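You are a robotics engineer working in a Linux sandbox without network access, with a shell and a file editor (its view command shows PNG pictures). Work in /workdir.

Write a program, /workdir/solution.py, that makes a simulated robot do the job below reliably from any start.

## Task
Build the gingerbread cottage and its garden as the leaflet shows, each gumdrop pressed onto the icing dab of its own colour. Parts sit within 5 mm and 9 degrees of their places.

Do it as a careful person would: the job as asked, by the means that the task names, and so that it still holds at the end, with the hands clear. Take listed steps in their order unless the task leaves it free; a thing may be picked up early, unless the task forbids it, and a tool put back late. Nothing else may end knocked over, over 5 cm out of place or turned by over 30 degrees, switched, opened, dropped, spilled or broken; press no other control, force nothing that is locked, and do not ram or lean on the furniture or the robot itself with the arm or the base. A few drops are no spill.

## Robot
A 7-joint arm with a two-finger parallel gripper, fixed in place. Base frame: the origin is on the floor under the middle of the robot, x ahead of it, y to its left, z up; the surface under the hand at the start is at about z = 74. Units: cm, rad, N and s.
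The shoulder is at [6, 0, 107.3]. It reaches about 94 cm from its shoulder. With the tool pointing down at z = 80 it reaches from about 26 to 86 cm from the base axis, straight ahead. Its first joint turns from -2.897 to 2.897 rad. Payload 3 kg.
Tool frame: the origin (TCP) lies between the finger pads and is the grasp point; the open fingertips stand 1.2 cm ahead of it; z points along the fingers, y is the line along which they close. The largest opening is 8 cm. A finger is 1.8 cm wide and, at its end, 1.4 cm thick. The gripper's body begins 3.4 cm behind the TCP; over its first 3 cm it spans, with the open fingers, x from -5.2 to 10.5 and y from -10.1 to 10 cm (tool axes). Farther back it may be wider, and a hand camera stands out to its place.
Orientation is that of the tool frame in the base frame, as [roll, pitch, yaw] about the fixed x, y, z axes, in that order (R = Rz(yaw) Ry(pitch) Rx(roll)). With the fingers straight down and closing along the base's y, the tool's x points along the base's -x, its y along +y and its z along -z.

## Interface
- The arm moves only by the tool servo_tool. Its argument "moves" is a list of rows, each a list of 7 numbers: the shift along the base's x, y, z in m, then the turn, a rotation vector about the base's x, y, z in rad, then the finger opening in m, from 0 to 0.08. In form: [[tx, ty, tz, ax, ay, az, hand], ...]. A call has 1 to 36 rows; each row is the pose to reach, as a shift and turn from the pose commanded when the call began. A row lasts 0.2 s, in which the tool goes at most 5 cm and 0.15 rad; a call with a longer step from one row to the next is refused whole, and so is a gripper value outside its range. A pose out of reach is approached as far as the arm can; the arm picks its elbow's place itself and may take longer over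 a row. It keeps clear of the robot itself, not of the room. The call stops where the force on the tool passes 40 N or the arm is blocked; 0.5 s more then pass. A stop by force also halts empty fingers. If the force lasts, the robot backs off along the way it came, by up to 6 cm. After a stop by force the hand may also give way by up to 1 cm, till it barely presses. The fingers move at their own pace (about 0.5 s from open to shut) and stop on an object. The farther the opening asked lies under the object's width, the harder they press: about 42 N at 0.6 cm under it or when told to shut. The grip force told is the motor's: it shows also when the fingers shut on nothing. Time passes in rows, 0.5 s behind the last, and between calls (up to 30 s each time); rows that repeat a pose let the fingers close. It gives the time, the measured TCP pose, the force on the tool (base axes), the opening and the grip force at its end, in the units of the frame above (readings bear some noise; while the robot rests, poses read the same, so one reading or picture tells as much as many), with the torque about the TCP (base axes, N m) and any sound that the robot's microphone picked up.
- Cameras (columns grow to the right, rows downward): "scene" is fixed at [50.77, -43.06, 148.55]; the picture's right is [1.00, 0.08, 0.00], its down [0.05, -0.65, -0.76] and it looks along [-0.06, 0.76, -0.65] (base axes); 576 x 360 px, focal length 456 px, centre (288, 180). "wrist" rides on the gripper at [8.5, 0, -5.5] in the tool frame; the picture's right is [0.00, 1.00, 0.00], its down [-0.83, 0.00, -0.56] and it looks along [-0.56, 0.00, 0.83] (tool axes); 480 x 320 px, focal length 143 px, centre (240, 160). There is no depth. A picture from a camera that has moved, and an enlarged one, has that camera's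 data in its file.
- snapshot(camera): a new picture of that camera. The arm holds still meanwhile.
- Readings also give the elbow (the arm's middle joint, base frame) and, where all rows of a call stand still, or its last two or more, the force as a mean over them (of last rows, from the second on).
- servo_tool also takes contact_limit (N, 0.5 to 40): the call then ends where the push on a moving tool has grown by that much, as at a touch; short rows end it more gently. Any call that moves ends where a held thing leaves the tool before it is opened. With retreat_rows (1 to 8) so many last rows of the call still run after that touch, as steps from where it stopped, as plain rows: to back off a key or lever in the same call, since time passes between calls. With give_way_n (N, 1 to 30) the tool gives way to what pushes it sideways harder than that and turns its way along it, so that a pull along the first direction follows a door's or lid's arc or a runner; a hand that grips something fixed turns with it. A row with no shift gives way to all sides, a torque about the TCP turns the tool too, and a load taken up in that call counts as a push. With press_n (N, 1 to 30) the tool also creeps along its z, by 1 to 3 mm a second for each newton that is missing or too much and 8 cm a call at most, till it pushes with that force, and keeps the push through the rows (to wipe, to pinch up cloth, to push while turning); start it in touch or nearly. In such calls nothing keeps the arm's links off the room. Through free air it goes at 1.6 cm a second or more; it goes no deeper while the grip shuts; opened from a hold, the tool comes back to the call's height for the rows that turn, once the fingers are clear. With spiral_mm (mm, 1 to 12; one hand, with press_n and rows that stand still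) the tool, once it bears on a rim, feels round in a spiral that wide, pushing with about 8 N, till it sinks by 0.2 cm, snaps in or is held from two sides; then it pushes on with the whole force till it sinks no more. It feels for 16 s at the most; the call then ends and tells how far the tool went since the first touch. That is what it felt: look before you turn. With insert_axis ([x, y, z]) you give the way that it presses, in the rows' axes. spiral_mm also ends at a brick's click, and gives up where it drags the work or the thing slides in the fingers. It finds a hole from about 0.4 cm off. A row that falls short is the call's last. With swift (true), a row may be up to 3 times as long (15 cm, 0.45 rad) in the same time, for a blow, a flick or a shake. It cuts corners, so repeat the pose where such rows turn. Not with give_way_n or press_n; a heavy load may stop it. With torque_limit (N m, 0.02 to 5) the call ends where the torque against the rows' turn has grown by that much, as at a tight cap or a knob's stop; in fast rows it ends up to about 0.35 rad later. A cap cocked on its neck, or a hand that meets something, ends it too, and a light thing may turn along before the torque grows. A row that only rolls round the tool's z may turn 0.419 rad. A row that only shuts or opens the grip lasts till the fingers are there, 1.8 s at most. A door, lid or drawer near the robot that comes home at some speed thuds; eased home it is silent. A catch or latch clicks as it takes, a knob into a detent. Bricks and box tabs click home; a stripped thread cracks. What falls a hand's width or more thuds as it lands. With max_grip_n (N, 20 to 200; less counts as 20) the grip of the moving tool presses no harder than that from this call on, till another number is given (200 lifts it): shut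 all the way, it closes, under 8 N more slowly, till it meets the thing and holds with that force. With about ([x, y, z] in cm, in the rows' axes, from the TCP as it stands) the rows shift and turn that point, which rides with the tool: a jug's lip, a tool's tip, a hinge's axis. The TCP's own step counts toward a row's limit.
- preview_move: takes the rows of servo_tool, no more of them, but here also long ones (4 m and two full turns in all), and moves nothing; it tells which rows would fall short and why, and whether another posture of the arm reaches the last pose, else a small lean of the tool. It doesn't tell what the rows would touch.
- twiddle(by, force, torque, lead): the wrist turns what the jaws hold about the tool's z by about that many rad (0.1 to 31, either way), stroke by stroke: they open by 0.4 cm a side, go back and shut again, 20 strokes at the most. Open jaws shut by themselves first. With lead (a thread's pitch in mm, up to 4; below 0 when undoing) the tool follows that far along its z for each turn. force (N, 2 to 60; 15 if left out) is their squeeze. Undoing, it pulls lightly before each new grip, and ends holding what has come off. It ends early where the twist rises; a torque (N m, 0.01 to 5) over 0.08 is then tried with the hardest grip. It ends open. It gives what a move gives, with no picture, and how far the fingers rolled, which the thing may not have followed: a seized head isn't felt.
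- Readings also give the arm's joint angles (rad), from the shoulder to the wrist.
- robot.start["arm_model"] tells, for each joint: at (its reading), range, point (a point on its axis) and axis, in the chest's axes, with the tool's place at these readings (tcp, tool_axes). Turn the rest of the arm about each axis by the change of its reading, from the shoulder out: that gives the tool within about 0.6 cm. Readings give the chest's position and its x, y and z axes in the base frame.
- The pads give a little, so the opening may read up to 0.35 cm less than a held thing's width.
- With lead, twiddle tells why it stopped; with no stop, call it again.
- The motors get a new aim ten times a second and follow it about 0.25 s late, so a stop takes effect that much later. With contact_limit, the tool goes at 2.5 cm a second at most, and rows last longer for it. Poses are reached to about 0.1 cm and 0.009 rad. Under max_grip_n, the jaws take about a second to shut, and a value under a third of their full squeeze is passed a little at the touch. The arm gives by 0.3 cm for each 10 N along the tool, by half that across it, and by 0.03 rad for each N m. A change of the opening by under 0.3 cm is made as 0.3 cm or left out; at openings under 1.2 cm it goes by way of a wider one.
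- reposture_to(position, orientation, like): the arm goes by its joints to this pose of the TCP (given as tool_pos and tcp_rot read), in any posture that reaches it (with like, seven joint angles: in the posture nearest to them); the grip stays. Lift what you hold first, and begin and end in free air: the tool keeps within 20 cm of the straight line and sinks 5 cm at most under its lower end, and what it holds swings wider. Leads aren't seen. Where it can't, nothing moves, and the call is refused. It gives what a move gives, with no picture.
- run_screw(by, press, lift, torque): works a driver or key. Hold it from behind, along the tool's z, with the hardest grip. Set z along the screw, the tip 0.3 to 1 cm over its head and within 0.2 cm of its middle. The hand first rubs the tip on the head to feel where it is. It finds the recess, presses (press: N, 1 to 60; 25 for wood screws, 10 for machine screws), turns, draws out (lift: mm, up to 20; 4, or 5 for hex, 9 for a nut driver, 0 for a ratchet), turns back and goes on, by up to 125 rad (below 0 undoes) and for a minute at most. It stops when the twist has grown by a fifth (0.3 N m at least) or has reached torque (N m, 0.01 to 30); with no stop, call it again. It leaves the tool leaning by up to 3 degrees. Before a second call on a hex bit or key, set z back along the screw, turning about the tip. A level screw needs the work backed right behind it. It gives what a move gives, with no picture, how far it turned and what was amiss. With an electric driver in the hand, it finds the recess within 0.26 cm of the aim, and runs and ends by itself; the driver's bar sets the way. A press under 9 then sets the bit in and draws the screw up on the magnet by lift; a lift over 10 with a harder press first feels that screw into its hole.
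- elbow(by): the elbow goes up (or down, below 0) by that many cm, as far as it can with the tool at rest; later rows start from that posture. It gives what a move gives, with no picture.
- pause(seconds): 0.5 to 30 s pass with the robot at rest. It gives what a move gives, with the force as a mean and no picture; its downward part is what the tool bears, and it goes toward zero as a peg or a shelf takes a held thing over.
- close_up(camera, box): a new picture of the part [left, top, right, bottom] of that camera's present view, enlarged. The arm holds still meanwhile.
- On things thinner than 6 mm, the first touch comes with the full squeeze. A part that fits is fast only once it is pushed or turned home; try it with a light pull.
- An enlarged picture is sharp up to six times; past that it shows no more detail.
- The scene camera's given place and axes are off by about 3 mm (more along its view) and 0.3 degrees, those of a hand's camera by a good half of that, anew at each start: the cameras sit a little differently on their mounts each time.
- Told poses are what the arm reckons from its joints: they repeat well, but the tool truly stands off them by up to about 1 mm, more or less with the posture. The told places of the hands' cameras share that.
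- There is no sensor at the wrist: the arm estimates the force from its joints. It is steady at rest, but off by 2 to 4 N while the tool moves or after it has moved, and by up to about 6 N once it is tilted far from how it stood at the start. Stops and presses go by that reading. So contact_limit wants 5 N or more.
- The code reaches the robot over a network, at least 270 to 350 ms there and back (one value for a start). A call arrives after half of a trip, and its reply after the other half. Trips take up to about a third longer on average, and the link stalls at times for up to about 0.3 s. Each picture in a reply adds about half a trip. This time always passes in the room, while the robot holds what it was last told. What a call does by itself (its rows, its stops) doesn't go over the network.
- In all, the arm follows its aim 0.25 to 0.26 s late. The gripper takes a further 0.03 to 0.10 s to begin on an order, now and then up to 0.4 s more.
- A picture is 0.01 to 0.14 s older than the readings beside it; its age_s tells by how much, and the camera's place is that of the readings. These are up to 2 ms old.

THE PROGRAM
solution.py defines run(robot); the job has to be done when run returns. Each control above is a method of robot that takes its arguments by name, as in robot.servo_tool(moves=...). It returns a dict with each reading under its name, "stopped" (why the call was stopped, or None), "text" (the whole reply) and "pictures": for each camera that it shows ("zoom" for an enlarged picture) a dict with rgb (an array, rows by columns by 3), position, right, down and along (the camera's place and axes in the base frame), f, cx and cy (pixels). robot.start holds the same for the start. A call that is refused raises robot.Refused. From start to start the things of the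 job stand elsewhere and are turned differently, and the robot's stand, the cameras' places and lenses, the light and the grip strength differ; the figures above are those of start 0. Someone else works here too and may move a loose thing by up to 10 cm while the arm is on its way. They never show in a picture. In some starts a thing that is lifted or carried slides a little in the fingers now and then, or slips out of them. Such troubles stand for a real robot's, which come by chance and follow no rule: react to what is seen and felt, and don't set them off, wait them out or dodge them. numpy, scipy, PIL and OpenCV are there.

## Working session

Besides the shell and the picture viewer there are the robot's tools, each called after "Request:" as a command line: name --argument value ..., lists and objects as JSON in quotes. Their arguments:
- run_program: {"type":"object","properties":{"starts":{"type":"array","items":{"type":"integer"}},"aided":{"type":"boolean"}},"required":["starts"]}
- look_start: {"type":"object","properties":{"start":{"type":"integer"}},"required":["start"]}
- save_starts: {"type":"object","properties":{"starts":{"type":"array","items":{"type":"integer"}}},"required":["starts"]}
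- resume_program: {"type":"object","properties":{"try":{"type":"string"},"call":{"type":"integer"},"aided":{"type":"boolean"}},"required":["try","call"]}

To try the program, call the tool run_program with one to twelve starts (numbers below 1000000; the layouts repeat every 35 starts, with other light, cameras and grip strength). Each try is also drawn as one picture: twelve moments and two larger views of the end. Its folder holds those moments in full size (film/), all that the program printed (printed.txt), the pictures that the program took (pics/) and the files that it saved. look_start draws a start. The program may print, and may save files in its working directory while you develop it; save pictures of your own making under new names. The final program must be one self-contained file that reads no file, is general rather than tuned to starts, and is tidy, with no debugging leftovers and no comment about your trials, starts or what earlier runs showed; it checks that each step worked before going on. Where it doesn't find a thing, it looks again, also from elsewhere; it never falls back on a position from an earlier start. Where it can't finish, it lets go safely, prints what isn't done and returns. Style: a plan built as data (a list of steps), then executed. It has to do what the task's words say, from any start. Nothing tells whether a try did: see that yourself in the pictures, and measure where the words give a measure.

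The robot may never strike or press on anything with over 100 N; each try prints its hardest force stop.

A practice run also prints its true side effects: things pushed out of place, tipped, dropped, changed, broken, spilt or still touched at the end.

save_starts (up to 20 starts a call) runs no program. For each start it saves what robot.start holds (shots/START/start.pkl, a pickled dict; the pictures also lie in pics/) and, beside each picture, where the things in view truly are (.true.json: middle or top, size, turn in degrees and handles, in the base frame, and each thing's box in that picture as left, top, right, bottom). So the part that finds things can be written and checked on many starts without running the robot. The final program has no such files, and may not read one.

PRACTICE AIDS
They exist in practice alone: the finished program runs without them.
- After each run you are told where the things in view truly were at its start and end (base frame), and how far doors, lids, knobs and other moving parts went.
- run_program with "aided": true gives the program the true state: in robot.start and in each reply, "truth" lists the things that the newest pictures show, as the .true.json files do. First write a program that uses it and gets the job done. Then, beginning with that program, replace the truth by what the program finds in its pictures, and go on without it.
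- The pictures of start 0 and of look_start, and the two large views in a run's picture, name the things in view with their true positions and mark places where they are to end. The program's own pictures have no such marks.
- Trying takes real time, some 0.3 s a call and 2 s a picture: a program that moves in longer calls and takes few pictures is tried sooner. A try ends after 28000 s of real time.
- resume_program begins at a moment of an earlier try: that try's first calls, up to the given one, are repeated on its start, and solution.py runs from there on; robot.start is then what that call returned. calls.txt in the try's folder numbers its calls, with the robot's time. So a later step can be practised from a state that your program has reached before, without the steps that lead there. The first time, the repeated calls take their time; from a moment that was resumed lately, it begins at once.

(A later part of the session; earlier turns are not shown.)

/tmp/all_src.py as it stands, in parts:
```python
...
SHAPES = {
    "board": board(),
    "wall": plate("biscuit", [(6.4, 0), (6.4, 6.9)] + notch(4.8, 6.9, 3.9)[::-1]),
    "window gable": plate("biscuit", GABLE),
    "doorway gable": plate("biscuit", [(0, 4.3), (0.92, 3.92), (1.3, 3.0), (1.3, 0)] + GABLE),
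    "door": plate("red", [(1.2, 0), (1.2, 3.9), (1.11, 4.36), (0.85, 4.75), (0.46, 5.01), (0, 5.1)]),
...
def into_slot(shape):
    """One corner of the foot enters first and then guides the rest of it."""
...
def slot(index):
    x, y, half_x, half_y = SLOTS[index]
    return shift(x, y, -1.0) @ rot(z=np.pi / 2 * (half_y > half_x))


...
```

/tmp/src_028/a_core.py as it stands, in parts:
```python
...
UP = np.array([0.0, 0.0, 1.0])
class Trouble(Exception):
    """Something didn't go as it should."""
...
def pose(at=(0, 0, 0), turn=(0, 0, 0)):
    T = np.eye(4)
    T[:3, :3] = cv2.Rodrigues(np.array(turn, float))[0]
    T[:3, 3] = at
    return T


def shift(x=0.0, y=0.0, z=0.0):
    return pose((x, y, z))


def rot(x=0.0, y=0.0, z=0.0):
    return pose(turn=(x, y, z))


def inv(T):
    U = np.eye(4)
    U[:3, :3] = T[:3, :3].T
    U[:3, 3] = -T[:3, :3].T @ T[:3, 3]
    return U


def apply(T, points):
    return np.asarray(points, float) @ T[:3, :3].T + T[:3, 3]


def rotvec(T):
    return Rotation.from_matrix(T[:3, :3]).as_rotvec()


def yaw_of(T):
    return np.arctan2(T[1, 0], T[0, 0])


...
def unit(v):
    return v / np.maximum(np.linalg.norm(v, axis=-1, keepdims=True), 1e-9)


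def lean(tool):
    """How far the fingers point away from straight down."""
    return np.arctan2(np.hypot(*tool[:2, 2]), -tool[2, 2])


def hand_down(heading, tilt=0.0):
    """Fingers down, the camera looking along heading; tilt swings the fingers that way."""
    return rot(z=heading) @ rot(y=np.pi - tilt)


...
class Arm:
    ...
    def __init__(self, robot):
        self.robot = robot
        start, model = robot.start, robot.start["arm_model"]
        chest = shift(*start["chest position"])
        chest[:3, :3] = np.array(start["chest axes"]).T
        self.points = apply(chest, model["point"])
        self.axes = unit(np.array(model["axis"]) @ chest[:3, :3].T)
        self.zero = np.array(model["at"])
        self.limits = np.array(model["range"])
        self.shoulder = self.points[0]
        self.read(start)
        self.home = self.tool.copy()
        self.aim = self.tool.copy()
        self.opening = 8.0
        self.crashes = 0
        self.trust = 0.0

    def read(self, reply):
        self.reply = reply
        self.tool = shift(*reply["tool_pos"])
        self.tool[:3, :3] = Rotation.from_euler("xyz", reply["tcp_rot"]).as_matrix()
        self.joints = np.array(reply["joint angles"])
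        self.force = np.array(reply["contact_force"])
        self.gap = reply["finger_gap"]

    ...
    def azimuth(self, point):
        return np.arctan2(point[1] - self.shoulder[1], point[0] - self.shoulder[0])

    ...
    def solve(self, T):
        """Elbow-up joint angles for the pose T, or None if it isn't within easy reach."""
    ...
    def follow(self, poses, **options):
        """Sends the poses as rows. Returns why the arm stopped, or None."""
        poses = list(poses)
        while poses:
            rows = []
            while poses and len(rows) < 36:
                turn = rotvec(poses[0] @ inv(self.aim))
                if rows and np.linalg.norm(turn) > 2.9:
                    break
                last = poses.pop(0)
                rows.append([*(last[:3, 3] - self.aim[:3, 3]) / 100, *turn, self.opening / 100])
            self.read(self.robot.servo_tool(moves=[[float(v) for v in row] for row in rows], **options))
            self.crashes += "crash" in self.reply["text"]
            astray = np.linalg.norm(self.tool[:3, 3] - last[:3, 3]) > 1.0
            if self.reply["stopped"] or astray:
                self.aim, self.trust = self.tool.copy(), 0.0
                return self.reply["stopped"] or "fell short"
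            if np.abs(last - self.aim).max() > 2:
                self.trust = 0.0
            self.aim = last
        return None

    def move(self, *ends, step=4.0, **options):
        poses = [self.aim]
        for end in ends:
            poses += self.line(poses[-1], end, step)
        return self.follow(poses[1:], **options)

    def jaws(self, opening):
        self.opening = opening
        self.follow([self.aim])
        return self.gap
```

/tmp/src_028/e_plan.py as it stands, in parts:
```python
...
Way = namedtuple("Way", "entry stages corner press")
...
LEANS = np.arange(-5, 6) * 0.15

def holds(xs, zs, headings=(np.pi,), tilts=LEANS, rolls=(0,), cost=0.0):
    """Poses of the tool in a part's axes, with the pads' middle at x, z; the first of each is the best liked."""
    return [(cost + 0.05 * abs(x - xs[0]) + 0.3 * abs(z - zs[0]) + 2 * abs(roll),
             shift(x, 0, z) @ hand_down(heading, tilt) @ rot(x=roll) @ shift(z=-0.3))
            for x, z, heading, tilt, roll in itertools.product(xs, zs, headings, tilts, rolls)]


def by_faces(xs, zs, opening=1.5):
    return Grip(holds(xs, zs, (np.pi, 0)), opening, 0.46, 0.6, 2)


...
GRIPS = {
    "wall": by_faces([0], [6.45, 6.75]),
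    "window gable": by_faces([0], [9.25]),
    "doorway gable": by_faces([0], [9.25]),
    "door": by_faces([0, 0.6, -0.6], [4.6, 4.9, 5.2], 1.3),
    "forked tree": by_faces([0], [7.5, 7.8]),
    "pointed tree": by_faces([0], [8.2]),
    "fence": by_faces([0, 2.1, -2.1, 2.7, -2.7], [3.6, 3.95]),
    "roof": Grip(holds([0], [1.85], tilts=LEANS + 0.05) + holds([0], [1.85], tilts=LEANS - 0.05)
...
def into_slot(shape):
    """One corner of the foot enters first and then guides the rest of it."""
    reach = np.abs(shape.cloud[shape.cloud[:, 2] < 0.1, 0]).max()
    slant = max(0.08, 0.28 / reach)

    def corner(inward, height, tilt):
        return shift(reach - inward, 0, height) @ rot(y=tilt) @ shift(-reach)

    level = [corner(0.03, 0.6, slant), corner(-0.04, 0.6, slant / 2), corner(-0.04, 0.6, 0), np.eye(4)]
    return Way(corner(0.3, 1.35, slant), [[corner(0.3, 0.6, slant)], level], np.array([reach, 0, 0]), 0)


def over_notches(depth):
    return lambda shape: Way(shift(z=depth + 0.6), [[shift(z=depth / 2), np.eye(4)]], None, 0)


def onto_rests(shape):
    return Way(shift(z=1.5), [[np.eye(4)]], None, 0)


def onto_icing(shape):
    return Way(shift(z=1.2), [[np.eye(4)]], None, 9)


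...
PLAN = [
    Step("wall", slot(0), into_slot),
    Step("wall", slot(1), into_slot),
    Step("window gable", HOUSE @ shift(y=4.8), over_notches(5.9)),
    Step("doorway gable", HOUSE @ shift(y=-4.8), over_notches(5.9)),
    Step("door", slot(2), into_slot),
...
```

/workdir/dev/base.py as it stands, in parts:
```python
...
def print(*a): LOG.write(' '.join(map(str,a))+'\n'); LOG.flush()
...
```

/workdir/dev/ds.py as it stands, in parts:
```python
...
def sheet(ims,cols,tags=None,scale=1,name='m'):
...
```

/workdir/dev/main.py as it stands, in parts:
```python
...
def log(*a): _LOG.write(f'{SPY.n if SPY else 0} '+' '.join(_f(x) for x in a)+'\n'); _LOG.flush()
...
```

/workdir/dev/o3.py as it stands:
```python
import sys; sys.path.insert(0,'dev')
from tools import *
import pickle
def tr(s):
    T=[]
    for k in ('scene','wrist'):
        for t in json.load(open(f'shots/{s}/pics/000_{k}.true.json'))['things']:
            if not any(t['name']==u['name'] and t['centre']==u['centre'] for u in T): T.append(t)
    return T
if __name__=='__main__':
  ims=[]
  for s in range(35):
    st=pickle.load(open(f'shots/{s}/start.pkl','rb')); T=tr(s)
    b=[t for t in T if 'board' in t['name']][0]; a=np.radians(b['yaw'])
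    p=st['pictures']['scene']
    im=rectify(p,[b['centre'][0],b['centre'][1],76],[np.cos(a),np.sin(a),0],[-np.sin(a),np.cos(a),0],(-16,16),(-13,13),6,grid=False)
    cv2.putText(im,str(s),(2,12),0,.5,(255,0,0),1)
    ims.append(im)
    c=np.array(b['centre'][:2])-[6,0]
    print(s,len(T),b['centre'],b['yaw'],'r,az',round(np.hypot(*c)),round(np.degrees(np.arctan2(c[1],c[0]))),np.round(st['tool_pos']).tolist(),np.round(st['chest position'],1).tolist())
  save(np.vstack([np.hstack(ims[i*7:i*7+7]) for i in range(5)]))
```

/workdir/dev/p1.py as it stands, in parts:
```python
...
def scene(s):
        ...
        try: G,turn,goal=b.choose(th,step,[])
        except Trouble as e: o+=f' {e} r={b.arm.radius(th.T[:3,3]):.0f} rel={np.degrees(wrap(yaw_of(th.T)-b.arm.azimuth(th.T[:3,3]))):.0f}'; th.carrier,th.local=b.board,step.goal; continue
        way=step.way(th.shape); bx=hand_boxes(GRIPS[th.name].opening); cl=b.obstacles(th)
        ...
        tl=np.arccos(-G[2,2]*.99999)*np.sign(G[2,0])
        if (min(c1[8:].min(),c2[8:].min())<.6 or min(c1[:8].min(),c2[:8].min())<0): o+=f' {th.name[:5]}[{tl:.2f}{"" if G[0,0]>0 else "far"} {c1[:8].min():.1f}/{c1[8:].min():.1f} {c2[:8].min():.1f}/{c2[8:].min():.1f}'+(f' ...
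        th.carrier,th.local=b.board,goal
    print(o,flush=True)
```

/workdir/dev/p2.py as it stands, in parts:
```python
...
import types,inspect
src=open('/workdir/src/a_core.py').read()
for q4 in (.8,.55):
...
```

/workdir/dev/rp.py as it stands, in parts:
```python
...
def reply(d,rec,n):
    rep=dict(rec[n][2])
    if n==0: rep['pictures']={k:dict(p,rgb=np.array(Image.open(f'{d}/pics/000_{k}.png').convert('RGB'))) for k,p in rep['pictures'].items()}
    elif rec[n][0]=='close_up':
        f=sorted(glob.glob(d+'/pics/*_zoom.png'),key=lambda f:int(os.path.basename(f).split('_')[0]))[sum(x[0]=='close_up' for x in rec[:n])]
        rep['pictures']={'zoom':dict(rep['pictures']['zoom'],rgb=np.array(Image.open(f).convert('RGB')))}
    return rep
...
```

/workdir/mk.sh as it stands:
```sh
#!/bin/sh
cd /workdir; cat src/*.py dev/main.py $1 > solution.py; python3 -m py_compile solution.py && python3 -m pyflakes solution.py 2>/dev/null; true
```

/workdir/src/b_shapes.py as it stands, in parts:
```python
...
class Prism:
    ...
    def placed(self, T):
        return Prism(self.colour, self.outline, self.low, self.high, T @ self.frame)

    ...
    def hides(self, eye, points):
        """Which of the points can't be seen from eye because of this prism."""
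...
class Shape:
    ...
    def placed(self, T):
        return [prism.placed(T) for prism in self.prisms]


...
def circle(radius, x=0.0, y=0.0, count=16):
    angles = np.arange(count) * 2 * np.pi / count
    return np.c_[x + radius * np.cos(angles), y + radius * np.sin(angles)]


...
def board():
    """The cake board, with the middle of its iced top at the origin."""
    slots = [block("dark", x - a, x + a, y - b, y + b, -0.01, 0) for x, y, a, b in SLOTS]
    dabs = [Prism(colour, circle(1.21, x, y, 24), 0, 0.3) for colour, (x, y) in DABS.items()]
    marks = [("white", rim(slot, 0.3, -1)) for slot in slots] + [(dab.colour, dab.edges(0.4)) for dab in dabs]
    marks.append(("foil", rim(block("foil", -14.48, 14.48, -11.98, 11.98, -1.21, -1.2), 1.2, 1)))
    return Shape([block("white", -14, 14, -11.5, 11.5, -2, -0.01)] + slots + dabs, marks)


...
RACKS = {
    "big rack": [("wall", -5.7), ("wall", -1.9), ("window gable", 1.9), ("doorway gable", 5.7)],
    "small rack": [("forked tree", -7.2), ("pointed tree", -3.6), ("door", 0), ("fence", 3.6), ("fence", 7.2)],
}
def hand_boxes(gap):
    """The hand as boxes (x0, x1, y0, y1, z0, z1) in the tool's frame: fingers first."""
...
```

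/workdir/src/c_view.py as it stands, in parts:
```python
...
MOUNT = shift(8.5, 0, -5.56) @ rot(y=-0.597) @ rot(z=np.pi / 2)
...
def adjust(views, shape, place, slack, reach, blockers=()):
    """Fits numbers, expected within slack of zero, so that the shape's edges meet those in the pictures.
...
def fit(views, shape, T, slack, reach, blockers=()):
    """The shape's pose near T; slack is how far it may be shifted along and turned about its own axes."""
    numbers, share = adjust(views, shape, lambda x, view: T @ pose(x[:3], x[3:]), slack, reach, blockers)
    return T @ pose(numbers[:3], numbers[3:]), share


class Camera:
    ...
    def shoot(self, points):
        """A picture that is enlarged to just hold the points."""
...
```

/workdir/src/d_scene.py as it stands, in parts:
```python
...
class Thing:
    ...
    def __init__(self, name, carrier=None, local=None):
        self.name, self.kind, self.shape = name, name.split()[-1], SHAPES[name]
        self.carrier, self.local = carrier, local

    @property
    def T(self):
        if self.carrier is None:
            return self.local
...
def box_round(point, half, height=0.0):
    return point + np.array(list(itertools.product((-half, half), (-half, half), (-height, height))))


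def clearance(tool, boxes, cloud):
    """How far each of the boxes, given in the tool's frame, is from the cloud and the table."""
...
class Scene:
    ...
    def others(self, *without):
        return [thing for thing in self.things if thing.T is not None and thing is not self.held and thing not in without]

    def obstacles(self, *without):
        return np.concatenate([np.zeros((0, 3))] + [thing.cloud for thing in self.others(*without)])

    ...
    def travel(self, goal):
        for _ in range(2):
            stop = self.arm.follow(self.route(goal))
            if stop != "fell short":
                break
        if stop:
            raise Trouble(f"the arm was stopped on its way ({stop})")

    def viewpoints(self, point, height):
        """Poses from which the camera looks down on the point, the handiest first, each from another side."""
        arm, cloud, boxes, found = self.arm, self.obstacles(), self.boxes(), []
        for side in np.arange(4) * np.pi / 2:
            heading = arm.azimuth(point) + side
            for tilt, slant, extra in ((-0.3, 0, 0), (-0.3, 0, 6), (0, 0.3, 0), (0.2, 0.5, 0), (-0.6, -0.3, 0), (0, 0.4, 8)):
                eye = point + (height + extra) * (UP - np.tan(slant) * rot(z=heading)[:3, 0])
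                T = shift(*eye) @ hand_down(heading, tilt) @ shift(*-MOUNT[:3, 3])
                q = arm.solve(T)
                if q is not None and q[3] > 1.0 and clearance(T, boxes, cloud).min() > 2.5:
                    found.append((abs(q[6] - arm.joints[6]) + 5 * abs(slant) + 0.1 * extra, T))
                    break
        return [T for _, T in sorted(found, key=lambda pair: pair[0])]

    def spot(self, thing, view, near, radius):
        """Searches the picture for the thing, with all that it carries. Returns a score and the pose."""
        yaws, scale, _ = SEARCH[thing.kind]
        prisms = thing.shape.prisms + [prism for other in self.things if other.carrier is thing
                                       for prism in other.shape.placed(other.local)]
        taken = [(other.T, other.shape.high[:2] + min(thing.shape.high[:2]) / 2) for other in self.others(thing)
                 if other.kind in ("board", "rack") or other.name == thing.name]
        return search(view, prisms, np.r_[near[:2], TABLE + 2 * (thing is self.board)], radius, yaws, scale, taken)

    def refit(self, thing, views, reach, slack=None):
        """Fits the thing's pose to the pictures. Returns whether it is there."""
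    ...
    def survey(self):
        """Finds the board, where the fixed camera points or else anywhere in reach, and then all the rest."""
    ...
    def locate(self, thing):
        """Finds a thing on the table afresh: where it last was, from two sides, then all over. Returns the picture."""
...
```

```bash
cd /workdir; python3 - <<'E'
def sub(f,a,b):
    s=open(f).read(); assert s.count(a)==1,(f,a,s.count(a)); open(f,'w').write(s.replace(a,b))
sub('src/b_shapes.py','circle(1.21, x, y, 24), 0, 0.3)','circle(1.21, x, y, 24), 0, 0.2)')
A='src/a_core.py'
sub(A,'''            self.crashes += "crash" in self.reply["text"]
''','''            self.heard += "".join(line for line in self.reply["text"].splitlines() if "heard" in line)
''')
sub(A,'        self.crashes = 0\n','        self.heard = ""\n')
D='src/d_scene.py'
sub(D,'''        self.carrier, self.local = carrier, local

''','''        self.carrier, self.local = carrier, local
        self.on_edge = any(name == part for content in RACKS.values() for part, _ in content)
        self.placed = False

''')
s=open(D).read(); i=s.index('    def viewpoints'); j=s.index('    def spot')
s=s[:i]+'''    def viewpoints(self, point, height, slant=0.0, facing=None):
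        """Poses from which the camera looks at the point, the handiest first, each from another side."""
        arm, cloud, boxes, found = self.arm, self.obstacles(), self.boxes(), []
        headings = arm.azimuth(point) + np.arange(4) * np.pi / 2 if facing is None else facing
        for heading in headings:
            for tilt, more, extra in ((-0.3, 0, 0), (-0.3, 0, 6), (0, 0.3, 0), (0.2, 0.5, 0), (-0.6, -0.3, 0), (0, 0.4, 8)):
                eye = point + (height + extra) * (UP - np.tan(slant + more) * rot(z=heading)[:3, 0])
                T = shift(*eye) @ hand_down(heading, tilt + 0.7 * slant) @ shift(*-MOUNT[:3, 3])
                q = arm.solve(T)
                if slant + more < 1 and q is not None and q[3] > 1.0 and clearance(T, boxes, cloud).min() > 2.5:
                    found.append((abs(q[6] - arm.joints[6]) + 5 * abs(more) + 0.1 * extra, T))
                    break
        return [T for _, T in sorted(found, key=lambda pair: pair[0])]

'''+s[j:]
s+='''
    def examine(self, thing):
        """Measures a part that should stand in its rack or on the board, a biscuit by its face. Returns the picture."""
        middle, expected, blockers = apply(thing.T, thing.shape.middle), thing.T, self.blockers(thing)
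        marks = apply(expected, thing.shape.marks[:, 0] + 0.1 * unit(thing.shape.marks[:, 2:].sum(1)))

        def hidden(T):
            return np.any([prism.hides((T @ MOUNT)[:3, 3], marks) for prism in blockers], 0).mean().round(1)

        if thing.on_edge:
            viewpoints = self.viewpoints(middle, 19, 0.65, yaw_of(expected) + np.pi / 2 + np.array([0, np.pi, 0.5, np.pi - 0.5]))
            slack, starts = [0.5, 0.1, 0.4, 0.04, 0.08, 0.03], [shift(), shift(z=1), shift(1.3), shift(-1.3)]
        else:
            viewpoints = self.viewpoints(middle, 22)
            slack, starts = [0.6, 0.6, 0.15, 0.03, 0.05, 0.08], [shift(), shift(1.2), shift(-1.2), shift(y=1.2), shift(y=-1.2)]
        for viewpoint in sorted(viewpoints, key=hidden)[:2]:
            self.travel(viewpoint)
            view = self.camera.shoot(np.r_[thing.cloud, box_round(middle, 5, 3)])
            self.refit(thing.carrier, [view], 0.4, [0.1, 0.1, 0.05, 0.001, 0.001, 0.003])
            blockers, best = self.blockers(thing), (None, 0.6)
            for start in starts:
                best = max(best, fit([view], thing.shape, thing.T @ start, slack, 0.9, blockers), key=lambda pair: pair[1])
                if best[1] > 0.8:
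                    break
            if best[0] is not None:
                self.note("examine", best[1], (inv(thing.T) @ best[0])[:3, 3], rotvec(inv(thing.T) @ best[0]))
                thing.T = best[0]
                return view
        raise Trouble(f"the {thing.name} isn't where it should be")
'''
open(D,'w').write(s)
P='src/e_plan.py'
sub(P,'''def holds(xs, zs, headings=(np.pi,), tilts=LEANS, rolls=(0,), cost=0.0):
    """Poses of the tool in a part's axes, with the pads' middle at x, z; the first of each is the best liked."""
    return [(cost + 0.05 * abs(x - xs[0]) + 0.3''','''def holds(xs, zs, headings=(np.pi,), tilts=LEANS, rolls=(0,), cost=0.0, per_cm=0.05):
    """Poses of the tool in a part's axes, with the pads' middle at x, z; the first of each is the best liked."""
    return [(cost + per_cm * abs(x - xs[0]) + 0.3''')
sub(P,'holds(xs, zs, (np.pi, 0)), opening','holds(xs, zs, (np.pi, 0), per_cm=0.3), opening')
sub(P,'by_faces([0, 2.1, -2.1, 2.7, -2.7], [3.6, 3.95])','by_faces([0, 0.75, -0.75, 1.5, -1.5, 2.2, -2.2], [3.2, 3.55, 3.9])')
sub(P,'''    slant = max(0.08, 0.28 / reach)
''','''    slant = np.clip(0.42 / reach, 0.08, 0.22)
''')
sub(P,'''    level = [corner(0.03, 0.6, slant), corner(-0.04, 0.6, slant / 2), corner(-0.04, 0.6, 0), np.eye(4)]
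    return Way(corner(0.3, 1.35, slant), [[corner(0.3, 0.6, slant)], level], np.array([reach, 0, 0]), 0)''',
'''    level = [corner(-0.02, 0.6, slant), corner(-0.07, 0.6, slant / 2), corner(-0.07, 0.6, 0), shift(z=0.06)]
    return Way(corner(0.3, 1.35, slant), [[corner(0.3, 0.6, slant)], level], np.array([reach, 0, 0]), False)''')
sub(P,'[[shift(z=depth / 2), np.eye(4)]], None, 0)','[[shift(z=depth / 2), shift(z=0.15)]], None, False)')
sub(P,'[[np.eye(4)]], None, 0)','[[np.eye(4)]], None, False)')
sub(P,'[[np.eye(4)]], None, 9)','[[shift(z=0.05)]], None, True)')
E
cat > src/f_build.py <<'E'


# ------------------------------------------------------------------ building

NUDGES = (0, 0, 0.04, -0.04, 0.02, -0.02, 0.08, -0.08, 0.06, -0.06)


def distance(shape, A, B):
    """How far the shape's farthest-moved point lies apart between two poses."""
    return np.linalg.norm(apply(A, shape.cloud) - apply(B, shape.cloud), axis=1).max()


def stance(thing):
    """The thing's pose once the fingers have closed on it, which stands a leaning biscuit up."""
    T = thing.T
    return T @ rot(x=-np.arctan2(T[2, 1], T[2, 2])) if thing.on_edge else T


def ways_round(thing):
    turns = GRIPS[thing.name].turns
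    return [rot(z=2 * np.pi * k / turns) for k in range(turns)]


def awkwardness(tools, boxes, cloud):
    """What speaks against coming down to these poses of the hand: its lean and all that is near it."""
    tools = [shift(z=7) @ tools[0], shift(z=3) @ tools[0], *tools]
    room = np.min([clearance(T, boxes, cloud) for T in tools], 0)
    fingers, body = room[:8].min(), room[8:].min()
    return lean(tools[-1]) ** 2 + 3 * max(0, 0.5 - fingers) ** 2 + 2 * max(0, 1 - body) ** 2 + 5 * (body < 0.25)


class Builder(Scene):
    """Carries out the steps of the plan."""

    def note(self, *a):
        pass

    def around(self, thing, T):
        """The points of all other things near the pose T."""
        cloud = self.obstacles(thing)
        return cloud[np.linalg.norm((cloud - T[:3, 3])[:, :2], axis=1) < 24]

    def within_reach(self, *tools):
        return all(self.arm.solve(shift(z=rise) @ T) is not None for T in tools for rise in (0, 9))

    def choose(self, thing, step, failed):
        """The hold, and the ways round of the part and of its place, that suit both taking and placing it best."""
        grip, way = GRIPS[thing.name], step.way(thing.shape)
        boxes, body = hand_boxes(grip.opening), np.c_[thing.shape.low, thing.shape.high].reshape(1, 6)
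        starts = [stance(thing) @ turn for turn in ways_round(thing)]
        goals = [self.board.T @ step.goal @ turn for turn in ways_round(thing)]
        at_start, at_goal = self.around(thing, starts[0]), self.around(thing, goals[0])
        built = [other for other in self.others(thing) if other.carrier is self.board]
        crowding = [20 * max(0, 0.4 - min([clearance(goal @ way.entry, body, other.cloud)[0] for other in built], default=1))
                    for goal in goals]
        prisms = [prism for other in built for prism in other.shape.placed(other.T)]

        def taking(k, G):
            tool = starts[k] @ G
            return awkwardness([tool], boxes, at_start) + sum(abs(tool[:3, 1] @ T[:3, 1]) > 0.9 for T in failed), [tool]

        def placing(k, G):
            entry = goals[k] @ way.entry
            cost = awkwardness([entry @ G, goals[k] @ G], boxes, at_goal) + crowding[k]
            if way.corner is not None:
                eye, corner = (entry @ G @ MOUNT)[:3, 3], apply(entry, [way.corner * 1.05])
                cost += 0.5 * any(prism.hides(eye, corner)[0] for prism in prisms + thing.shape.placed(entry))
                cost += 0.3 * (1 - unit(eye - corner[0])[2])
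            return cost, [entry @ G, goals[k] @ G]

        def cheapest(rate, G, limit):
            for (cost, tools), k in sorted(((rate(k, G), k) for k in range(grip.turns)), key=lambda option: option[0][0]):
                if cost < limit and self.within_reach(*tools):
                    return cost, k
            return np.inf, 0

        best = (12.0, None, 0, 0)
        for cost, G in sorted(grip.holds, key=lambda hold: hold[0] + lean(hold[1]) ** 2):
            if cost + lean(G) ** 2 < best[0]:
                take, start = cheapest(taking, G, best[0] - cost)
                place, goal = cheapest(placing, G, best[0] - cost - take) if take < np.inf else (np.inf, 0)
                if place < np.inf:
                    best = (cost + take + place, G, start, goal)
        cost, G, start, goal = best
        if G is None:
            raise Trouble(f"the {thing.name} can't be reached")
        self.note("choose", thing.name, cost, G[:3, 3], G[2, 0], G[0, 0])
        return G, ways_round(thing)[start], step.goal @ ways_round(thing)[goal]

    def take(self, thing, step, failed):
        """Finds the part, grips and lifts it. Returns its place on the board, the way round that suits the grip."""
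        arm, grip = self.arm, GRIPS[thing.name]
        overview = self.locate(thing.carrier or thing)
        if thing.carrier and failed:
            overview = self.examine(thing)
        G, turn, goal = self.choose(thing, step, failed)
        thing.T = thing.T @ turn
        self.travel(shift(z=3.5) @ stance(thing) @ G)
        if thing.on_edge:
            arm.jaws(0.0)
        arm.jaws(grip.opening)
        view = self.camera.shoot(thing.cloud)
        if not (self.refit(thing, [view], 0.7, [0.4, 0.2, 0.05, 0.03, 0.004, 0.02]) if thing.on_edge
                else self.refit(thing, [view], 0.6) and self.refit(thing, [overview, view], 0.4)):
            raise Trouble(f"the {thing.name} has been moved")
        tool = stance(thing) @ G
        mouth = shift(*(thing.T @ G - tool)[:3, 3]) @ tool
        arm.move(shift(z=3) @ mouth, shift(z=2) @ mouth, step=1.5)
        failed.append(tool)
        if arm.move(mouth, tool, step=0.6, contact_limit=8):
            raise Trouble(f"the fingers met something beside the {thing.name}")
        self.held, self.hold, self.gripped, self.origin = thing, inv(G), inv(G), stance(thing)
        arm.jaws(grip.squeeze)
        self.note("gripped", arm.gap, arm.reply["finger_force"])
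        if abs(arm.gap - grip.width) > 0.105 + 0.05 * grip.width:
            self.let_go()
            raise Trouble(f"the fingers missed the {thing.name}")
        arm.move(shift(z=0.5) @ arm.aim, shift(z=3.5) @ arm.aim, step=1.0)
        self.check_grip()
        return goal

    def has_hold(self):
        grip = GRIPS[self.held.name]
        return self.arm.gap > (grip.squeeze + grip.width) / 2 - 0.01

    def check_grip(self):
        if not self.has_hold():
            raise Trouble(f"the {self.held.name} has slipped out of the fingers")

    def let_go(self):
        self.arm.jaws(GRIPS[self.held.name].opening)
        self.held = None
        self.arm.move(shift(z=0.6) @ self.arm.aim, shift(z=4) @ self.arm.aim, step=1.2)

    def sight(self, goal, corner=None, reach=0.25):
        """Measures the board and the part in the fingers together. Returns the part's pose on the board."""
        self.check_grip()
        thing, T = self.held, self.arm.aim @ self.hold
        views = [self.camera.shoot(np.r_[apply(T, thing.shape.cloud), box_round((self.board.T @ goal)[:3, 3], 9)])]
        if corner is not None:
            views.append(self.camera.shoot(box_round(apply(T, corner), 1.5)))
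        self.board_seen = self.refit(self.board, views, reach, np.array([1, 1, 0.4, 0.005, 0.005, 0.025]) * reach / 2)
        blockers = self.blockers(thing)

        def measure(hold, slack):
            numbers, share = adjust(views, thing.shape, lambda x, view: view.tool @ pose(x[:3], x[3:]) @ hold, slack, 0.6, blockers)
            return share, pose(numbers[:3], numbers[3:]) @ hold

        share, hold = measure(self.gripped, [0.12, 0.02, 0.08, 0.004, 0.008, 0.004])
        self.note("sight", self.board_seen, share, (hold @ inv(self.gripped))[:3, 3], rotvec(hold @ inv(self.gripped)), distance(thing.shape, hold, self.gripped))
        if share < 0.75 or distance(thing.shape, hold, self.gripped) > 0.25:
            for turn in (0, 0.12, -0.12, 0.25, -0.25, 0.4, -0.4):
                other = measure(rot(y=turn) @ self.gripped, [0.4, 0.03, 0.4, 0.004, 0.08, 0.004])
                if other[0] > max(0.6, share + (0.08 if turn else -0.02)):
                    share, hold = other
                if share > 0.85:
                    break
            self.note("slid", share, (hold @ inv(self.gripped))[:3, 3], rotvec(hold @ inv(self.gripped)))
            self.gripped = hold
        self.hold = hold
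        return inv(self.board.T) @ views[0].tool @ hold

    def reach_for(self, T):
        """The tool's pose that brings the held part to the pose T on the board."""
        return self.board.T @ T @ inv(self.hold)

    def hover(self, goal, way):
        """Carries the part to above its place, higher than all that is built, and makes sure of the board."""
        tallest = max(other.cloud[:, 2].max() for other in self.others() if self.board in (other, other.carrier))
        rise = max(3, tallest + 1.5 - apply(self.board.T @ goal @ way.entry, self.held.shape.cloud)[:, 2].min())
        for _ in range(2):
            self.travel(self.reach_for(shift(z=rise) @ goal @ way.entry))
            self.sight(goal, reach=0.7)
            if self.board_seen:
                return
            self.locate(self.board)

    def seat(self, goal, way):
        """Lines the held part up over its place and brings it in stage by stage, anew wherever it doesn't follow."""
        arm, shape = self.arm, self.held.shape
        boxes, cloud = hand_boxes(GRIPS[self.held.name].opening), self.around(self.held, self.board.T @ goal)
        for nudge in NUDGES:
            aim = goal @ shift(y=nudge)
            for _ in range(3):
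                tools = [self.reach_for(aim @ way.entry), self.reach_for(aim)]
                if min(clearance(T, boxes, cloud)[8:].min() for T in tools) < 0.1 or not self.within_reach(*tools):
                    raise Trouble(f"the {self.held.name} has shifted too far in the fingers")
                arm.move(shift(z=0.6) @ tools[0], step=1.5)
                arm.move(tools[0], step=0.3)
                T = self.sight(goal, way.corner)
                self.note("entry", nudge, (inv(aim @ way.entry) @ T)[:3, 3], distance(shape, T, aim @ way.entry))
                if distance(shape, T, aim @ way.entry) < 0.2:
                    break
            for stage, poses in [(stage, [self.reach_for(aim @ P) for P in stage for _ in range(2)]) for stage in way.stages]:
                stop = arm.move(*poses, step=0.4, contact_limit=9)
                T = self.sight(goal)
                off = distance(shape, T, aim @ stage[-1])
                self.note("stage", stop and "STOP", off, (inv(aim @ stage[-1]) @ T)[:3, 3], arm.force)
                if off > (0.45 if stage is way.stages[-1] else 0.25):
                    break
            else:
                return
            arm.move(shift(z=max(0.3, (aim @ way.entry)[2, 3] + 0.5 - T[2, 3])) @ arm.aim, step=0.6)
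        raise Trouble(f"the {self.held.name} doesn't go into its place")

    def inspect(self, thing, goal):
        """Makes sure that the part that has been let go sits in its place."""
        thing.carrier, thing.local = self.board, goal
        self.examine(thing)
        error = inv(goal) @ thing.local
        off, turned = np.linalg.norm(apply(error, thing.shape.middle) - thing.shape.middle), np.linalg.norm(rotvec(error))
        self.note("inspect", off, turned)
        if off > 0.38 or turned > 0.12:
            raise Trouble(f"the {thing.name} doesn't sit in its place")

    def press(self, thing):
        """Pushes on the gumdrop's top with the shut fingers, a little harder each time, until it snaps fast."""
        arm, top = self.arm, shift(*apply(thing.T, thing.shape.high[2] * UP))
        boxes, cloud, heading = hand_boxes(0.0), self.around(thing, top), arm.stance(arm.aim)[2]
        options = [(0.02 * abs(turn), top @ hand_down(heading + turn, tilt) @ shift(-0.58 * np.sign(tilt), 0, -1.2))
                   for turn in np.arange(-12, 12) * np.pi / 12 for tilt in LEANS]
        options.sort(key=lambda option: option[0] + awkwardness([shift(z=-0.2) @ option[1]], boxes, cloud))
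        tool = next((T for _, T in options if self.within_reach(T)), None)
        if tool is None:
            raise Trouble(f"the {thing.name} can't be reached")
        arm.jaws(0.0)
        self.travel(shift(z=1.5) @ tool)
        arm.move(shift(z=0.3) @ tool, step=0.6)
        arm.heard = ""
        for depth in np.arange(0.3, 2.0, 0.15):
            arm.move(shift(z=-depth) @ tool, shift(z=-depth) @ tool, step=0.15)
            self.note("press", lean(tool), depth, arm.force, arm.tool[2, 3] - tool[2, 3])
            if "snap" in arm.heard or arm.force[2] > 34 or arm.tool[2, 3] < tool[2, 3] - 0.7:
                break
        arm.move(shift(z=0.5) @ tool, shift(z=4) @ tool, step=1.2)
        if "snap" not in arm.heard:
            raise Trouble(f"the {thing.name} doesn't snap on")

    def recover(self):
        """Frees the hand after trouble; a part that it still holds goes back to where it came from."""
        arm, thing = self.arm, self.held
        arm.move(shift(z=2) @ arm.aim, step=1.0)
        if thing and self.has_hold():
            tool = self.origin @ inv(self.hold)
            self.travel(shift(z=3) @ tool)
            arm.move(shift(z=0.1) @ tool, step=0.5, contact_limit=8)
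        if thing:
            if not thing.carrier:
                thing.T = shift(*(arm.aim[:3, 3] - thing.T[:3, 3])[:2]) @ thing.T
            self.let_go()

    def do(self, step):
        """Carries out one step, starting it afresh after trouble."""
        thing = next(thing for thing in self.things if thing.name == step.part and not thing.placed)
        way, failed = step.way(thing.shape), []
        for attempts_left in range(5, -1, -1):
            try:
                goal = self.take(thing, step, failed)
                self.hover(goal, way)
                self.seat(goal, way)
                self.let_go()
                self.inspect(thing, goal)
                if way.press:
                    self.press(thing)
                thing.placed, thing.local = True, goal
                return
            except Trouble as trouble:
                self.note("trouble", trouble)
                self.recover()
                if not attempts_left:
                    raise


def run(robot):
    builder = Builder(robot)
    builder.survey()
    for step in PLAN:
        builder.do(step)
    builder.travel(builder.arm.home)
E
sed -i 's/th.carrier,th.local=b.board,goal$/th.carrier,th.local,th.placed=b.board,goal,True/; s/th.carrier,th.local=b.board,step.goal; continue/th.carrier,th.local,th.placed=b.board,step.goal,True; continue/; s/if (min(c1\[8:\].min(),c2\[8:\].min())<.6 or/if (th.name=="fence" or min(c1[8:].min(),c2[8:].min())<.6 or/' dev/p1.py; ./mk.sh; cd dev; time python3 p1.py 3 15 26 33 20 27
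```

```text
3(0.8): fence[-0.30 0.8/2.9 1.4/0.8 x1.6] fence[0.45 0.8/3.0 1.0/1.0 x-1.6] red g[0.45 0.4/2.7 0.7/0.6]
15(0.7): fence[0.30 0.7/2.7 1.1/0.8 x-2.3] fence[0.30 0.9/1.7 1.1/1.0 x-2.3] red g[0.45 0.4/2.3 0.7/0.6]
26(0.1): fence[-0.30 0.8/2.9 1.4/0.8 x1.6] fence[0.30 0.9/3.0 1.1/1.0 x-2.3] red g[0.45 0.9/1.2 0.7/0.6]
33(0.7): fence[0.30 0.7/2.7 1.1/0.8 x-2.3] fence[0.30 0.9/3.0 1.1/1.0 x-2.3] red g[0.45 0.4/2.7 0.7/0.6]
20(1.0): fence[-0.00 1.0/3.0 2.0/-0.1 x-2.2 t11] fence[0.30 0.9/3.0 1.1/1.0 x-2.3] red g[0.45 0.3/2.1 0.7/0.6]
27(0.8): fence[0.30 0.7/-0.1 1.1/0.8 x-2.3] fence[0.45 1.5/-0.3 1.7/1.7 x-2.3] red g[0.45 0.4/1.1 0.7/0.6]
real	2m34.587s
user	2m33.782s
sys	0m0.121s
```

```bash
cd /workdir/dev; cat > f1.py <<'E'
from p1 import *
b=scene(3)
for step in PLAN[:10]:
    th=next(t for t in b.things if t.name==step.part and t.carrier is not b.board); th.carrier,th.local=b.board,step.goal
F=[t for t in b.things if t.name=='fence']; way=into_slot(F[0].shape); bx=hand_boxes(1.5)
cl=np.concatenate([t.cloud for t in b.things if t.carrier is b.board or t is b.board])
for si in (4,5):
  for k in (0,1):
    goal=b.board.T@slot(si)@rot(z=np.pi*k)
    print('slot',si,'camera toward','+x' if k==0 else '-x','  tilts',np.arange(-6,7)*.15)
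    for x in (0,.75,-.75,1.5,-1.5):
        for z in (3.2,3.9):
            o=[]
            for t in np.arange(-6,7)*.15:
                G=holds([x],[z],tilts=[t])[0][1]
                c=np.min([clearance(goal@P@G,bx,cl) for P in (shift(z=3)@way.entry,way.entry,np.eye(4))],0); o.append(c[8:].min())
            print(f'{x:5} {z}',' '.join(f'{v:4.1f}' if v>.2 else '   .' for v in o))
E
python3 f1.py
```

```text
slot 4 camera toward +x   tilts [-0.9  -0.75 -0.6  -0.45 -0.3  -0.15  0.    0.15  0.3   0.45  0.6   0.75  0.9 ]
    0 3.2  0.4  0.4    .    .    .    .    .    .    .    .    .    .    .
    0 3.9  0.8  0.7  0.3    .    .    .    .    .    .    .    .    .    .
 0.75 3.2    .    .    .    .    .    .    .    .    .    .    .    .    .
 0.75 3.9  0.3    .    .    .    .    .    .    .    .    .    .    .    .
-0.75 3.2  1.0  0.9  0.6    .    .    .    .    .    .    .    .    .    .
-0.75 3.9  1.4  1.3  0.9  0.4    .    .    .    .    .    .    .    .    .
  1.5 3.2    .    .    .    .    .    .    .    .    .    .    .    .    .
  1.5 3.9    .    .    .    .    .    .    .    .    .    .    .    .    .
 -1.5 3.2  1.6  1.4  1.2  0.8    .    .    .    .    .    .    .    .    .
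 -1.5 3.9  2.0  1.9  1.5  1.0  0.5    .    .    .    .    .    .    .    .
slot 4 camera toward -x   tilts [-0.9  -0.75 -0.6  -0.45 -0.3  -0.15  0.    0.15  0.3   0.45  0.6   0.75  0.9 ]
    0 3.2    .    .    .    .    .    .    .    .    .    .  0.3  0.4    .
    0 3.9    .    .    .    .    .    .    .    .    .  0.5  0.9  0.9    .
 0.75 3.2    .    .    .    .    .    .    .    .    .  0.5  0.8  0.5    .
 0.75 3.9    .    .    .    .    .    .    .    .  0.5  1.0  1.3  1.2    .
-0.75 3.2    .    .    .    .    .    .    .    .    .    .    .    .    .
-0.75 3.9    .    .    .    .    .    .    .    .    .    .  0.4  0.4    .
  1.5 3.2    .    .    .    .    .    .    .    .  0.5  1.0  1.2  0.5    .
  1.5 3.9    .    .    .    .    .    .    .  0.5  1.0  1.5  1.8  1.2    .
 -1.5 3.2    .    .    .    .    .    .    .    .    .    .    .    .    .
 -1.5 3.9    .    .    .    .    .    .    .    .    .    .    .    .    .
slot 5 camera toward +x   tilts [-0.9  -0.75 -0.6  -0.45 -0.3  -0.15  0.    0.15  0.3   0.45  0.6   0.75  0.9 ]
    0 3.2    .    .    .    .    .    .    .    .    .    .  0.4    .    .
    0 3.9    .    .    .    .    .    .    .    .    .  0.7  1.0    .    .
 0.75 3.2    .    .    .    .    .    .    .    .    .  0.6  0.2    .    .
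 0.75 3.9    .    .    .    .    .    .    .    .  0.7  1.1  0.9    .    .
-0.75 3.2    .    .    .    .    .    .    .    .    .    .    .    .    .
-0.75 3.9    .    .    .    .    .    .    .    .    .    .  0.6    .    .
  1.5 3.2    .    .    .    .    .    .    .  0.2  0.6  1.1    .    .    .
  1.5 3.9    .    .    .    .    .    .    .  0.6  1.2  1.6  0.9    .    .
 -1.5 3.2    .    .    .    .    .    .    .    .    .    .    .    .    .
 -1.5 3.9    .    .    .    .    .    .    .    .    .    .    .    .    .
slot 5 camera toward -x   tilts [-0.9  -0.75 -0.6  -0.45 -0.3  -0.15  0.    0.15  0.3   0.45  0.6   0.75  0.9 ]
    0 3.2    .  0.5    .    .    .    .    .    .    .    .    .    .    .
    0 3.9  0.8  0.8  0.4    .    .    .    .    .    .    .    .    .    .
 0.75 3.2    .    .    .    .    .    .    .    .    .    .    .    .    .
 0.75 3.9  0.4  0.3    .    .    .    .    .    .    .    .    .    .    .
-0.75 3.2    .  1.0  0.8  0.2    .    .    .    .    .    .    .    .    .
-0.75 3.9  0.8  1.5  1.0  0.5    .    .    .    .    .    .    .    .    .
  1.5 3.2    .    .    .    .    .    .    .    .    .    .    .    .    .
  1.5 3.9    .    .    .    .    .    .    .    .    .    .    .    .    .
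 -1.5 3.2  0.2  1.2  1.3  1.0  0.4    .    .    .    .    .    .    .    .
 -1.5 3.9  0.9  1.8  1.7  1.1  0.6    .    .    .    .    .    .    .    .
```

```bash
cd /workdir; python3 - <<'E'
def sub(f,a,b):
    s=open(f).read(); assert s.count(a)==1,(f,a,s.count(a)); open(f,'w').write(s.replace(a,b))
P='src/e_plan.py'
sub(P,'cost=0.0, per_cm=0.05):','cost=0.0, off_centre=0.015):')
sub(P,'cost + per_cm * abs(x - xs[0]) + 0.3','cost + off_centre * x ** 2 + 0.3')
sub(P,'per_cm=0.3','off_centre=0.25')
E
./mk.sh; cd dev; cat > f2.py <<'E'
from p1 import *
ims=[];ss=list(map(int,sys.argv[1:]))
for s in ss:
    b=scene(s); K=5.5; im=np.full((520,700,3),255,np.uint8); az=b.arm.azimuth(b.board.T[:3,3]); F=inv(shift(6,0,0)@rot(z=az))
    px=lambda P:[(int(350-p[1]*K),int(620-p[0]*K)) for p in apply(F,P)]
    for r in(60,70,80,87): cv2.circle(im,(350,620),int(r*K),(200,200,255),1)
    for t in b.things:
        if t.T is None: continue
        C=t.cloud
        for p,q in zip(px(C),C): cv2.circle(im,p,1,(int(min(255,(q[2]-74)*12)),120,0) if t.kind!='board' else (190,190,190),-1)
    for step in PLAN:
        for p in px(apply(b.board.T@step.goal,SHAPES[step.part].cloud)): cv2.circle(im,p,1,(150,60,200),-1)
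    ims.append(im)
sheet(ims,2,ss,1)
E
python3 f2.py 20 27 28 0
```

```text
(no output)
```

View /workdir/pics/m.png

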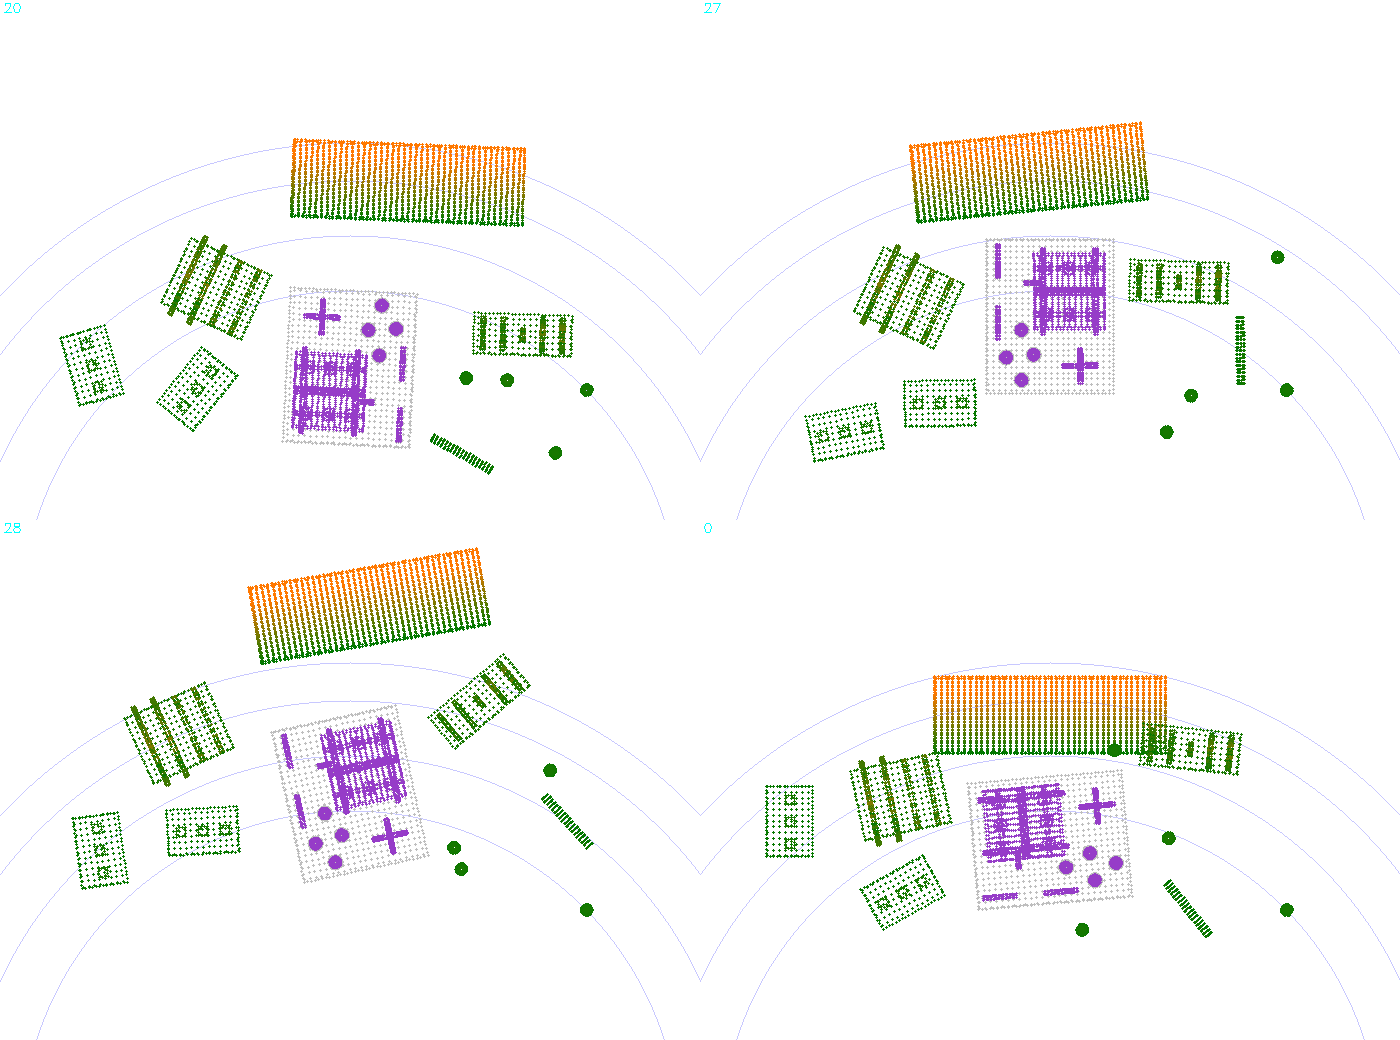

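```bash
cd /workdir; cat > dev/sum.py <<'E'
import sys,glob,re
for d in sorted(glob.glob(f'/workdir/runs/{sys.argv[1]}*')):
    o=d.split('/')[-1]+':'; P=None
    for l in open(d+'/log.txt'):
        w=l.split()
        if len(w)<2 or not w[0].isdigit(): continue
        n=w[0]
        if w[1]=='===': o+=f' |{n} '+''.join(x[:3] for x in w[3:w.index('clock')][:1])+' '
        elif w[1]=='stage': o+=('s' if w[2]=='None' else 'S')
        elif w[1]=='entry': o+='e'
        elif w[1]=='slid': o+='~'
        elif w[1]=='sight' and w[2]=='False': o+='B'
        elif w[1]=='inspect':
            if float(w[2])>.22 or float(w[3])>.06: o+=f'({float(w[2]):.2f} r{float(w[3]):.2f})'
        elif w[1]=='trouble': o+=f'<{n} '+' '.join(w[2:])[:70].replace('the ','')+'>'
        elif w[1]=='SOUND': o+=f'!' if 'snap' in l else f'<{n} {l.strip().split("SOUND")[1][-40:]}>'
        elif w[1]=='press': P=l
        elif w[1]=='STOP' and 'as much as was asked' not in l: o+=f'<{n} STOP {l.split(":")[1][:32] if ":" in l else l[:50]}>'
        elif w[1]=='EXC': o+=' EXC '+[x for x in open(d+'/log.txt').read().split('EXC')[1].split('\n') if x.strip()][-2][-80:]
        elif w[1]=='END': o+=f' END {n}'
    p=open(d+'/printed.txt').read().strip()
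    print(o+('\n   PRINTED: '+p[-300:] if p else ''))
E
./mk.sh
```

```text
(no output)
```

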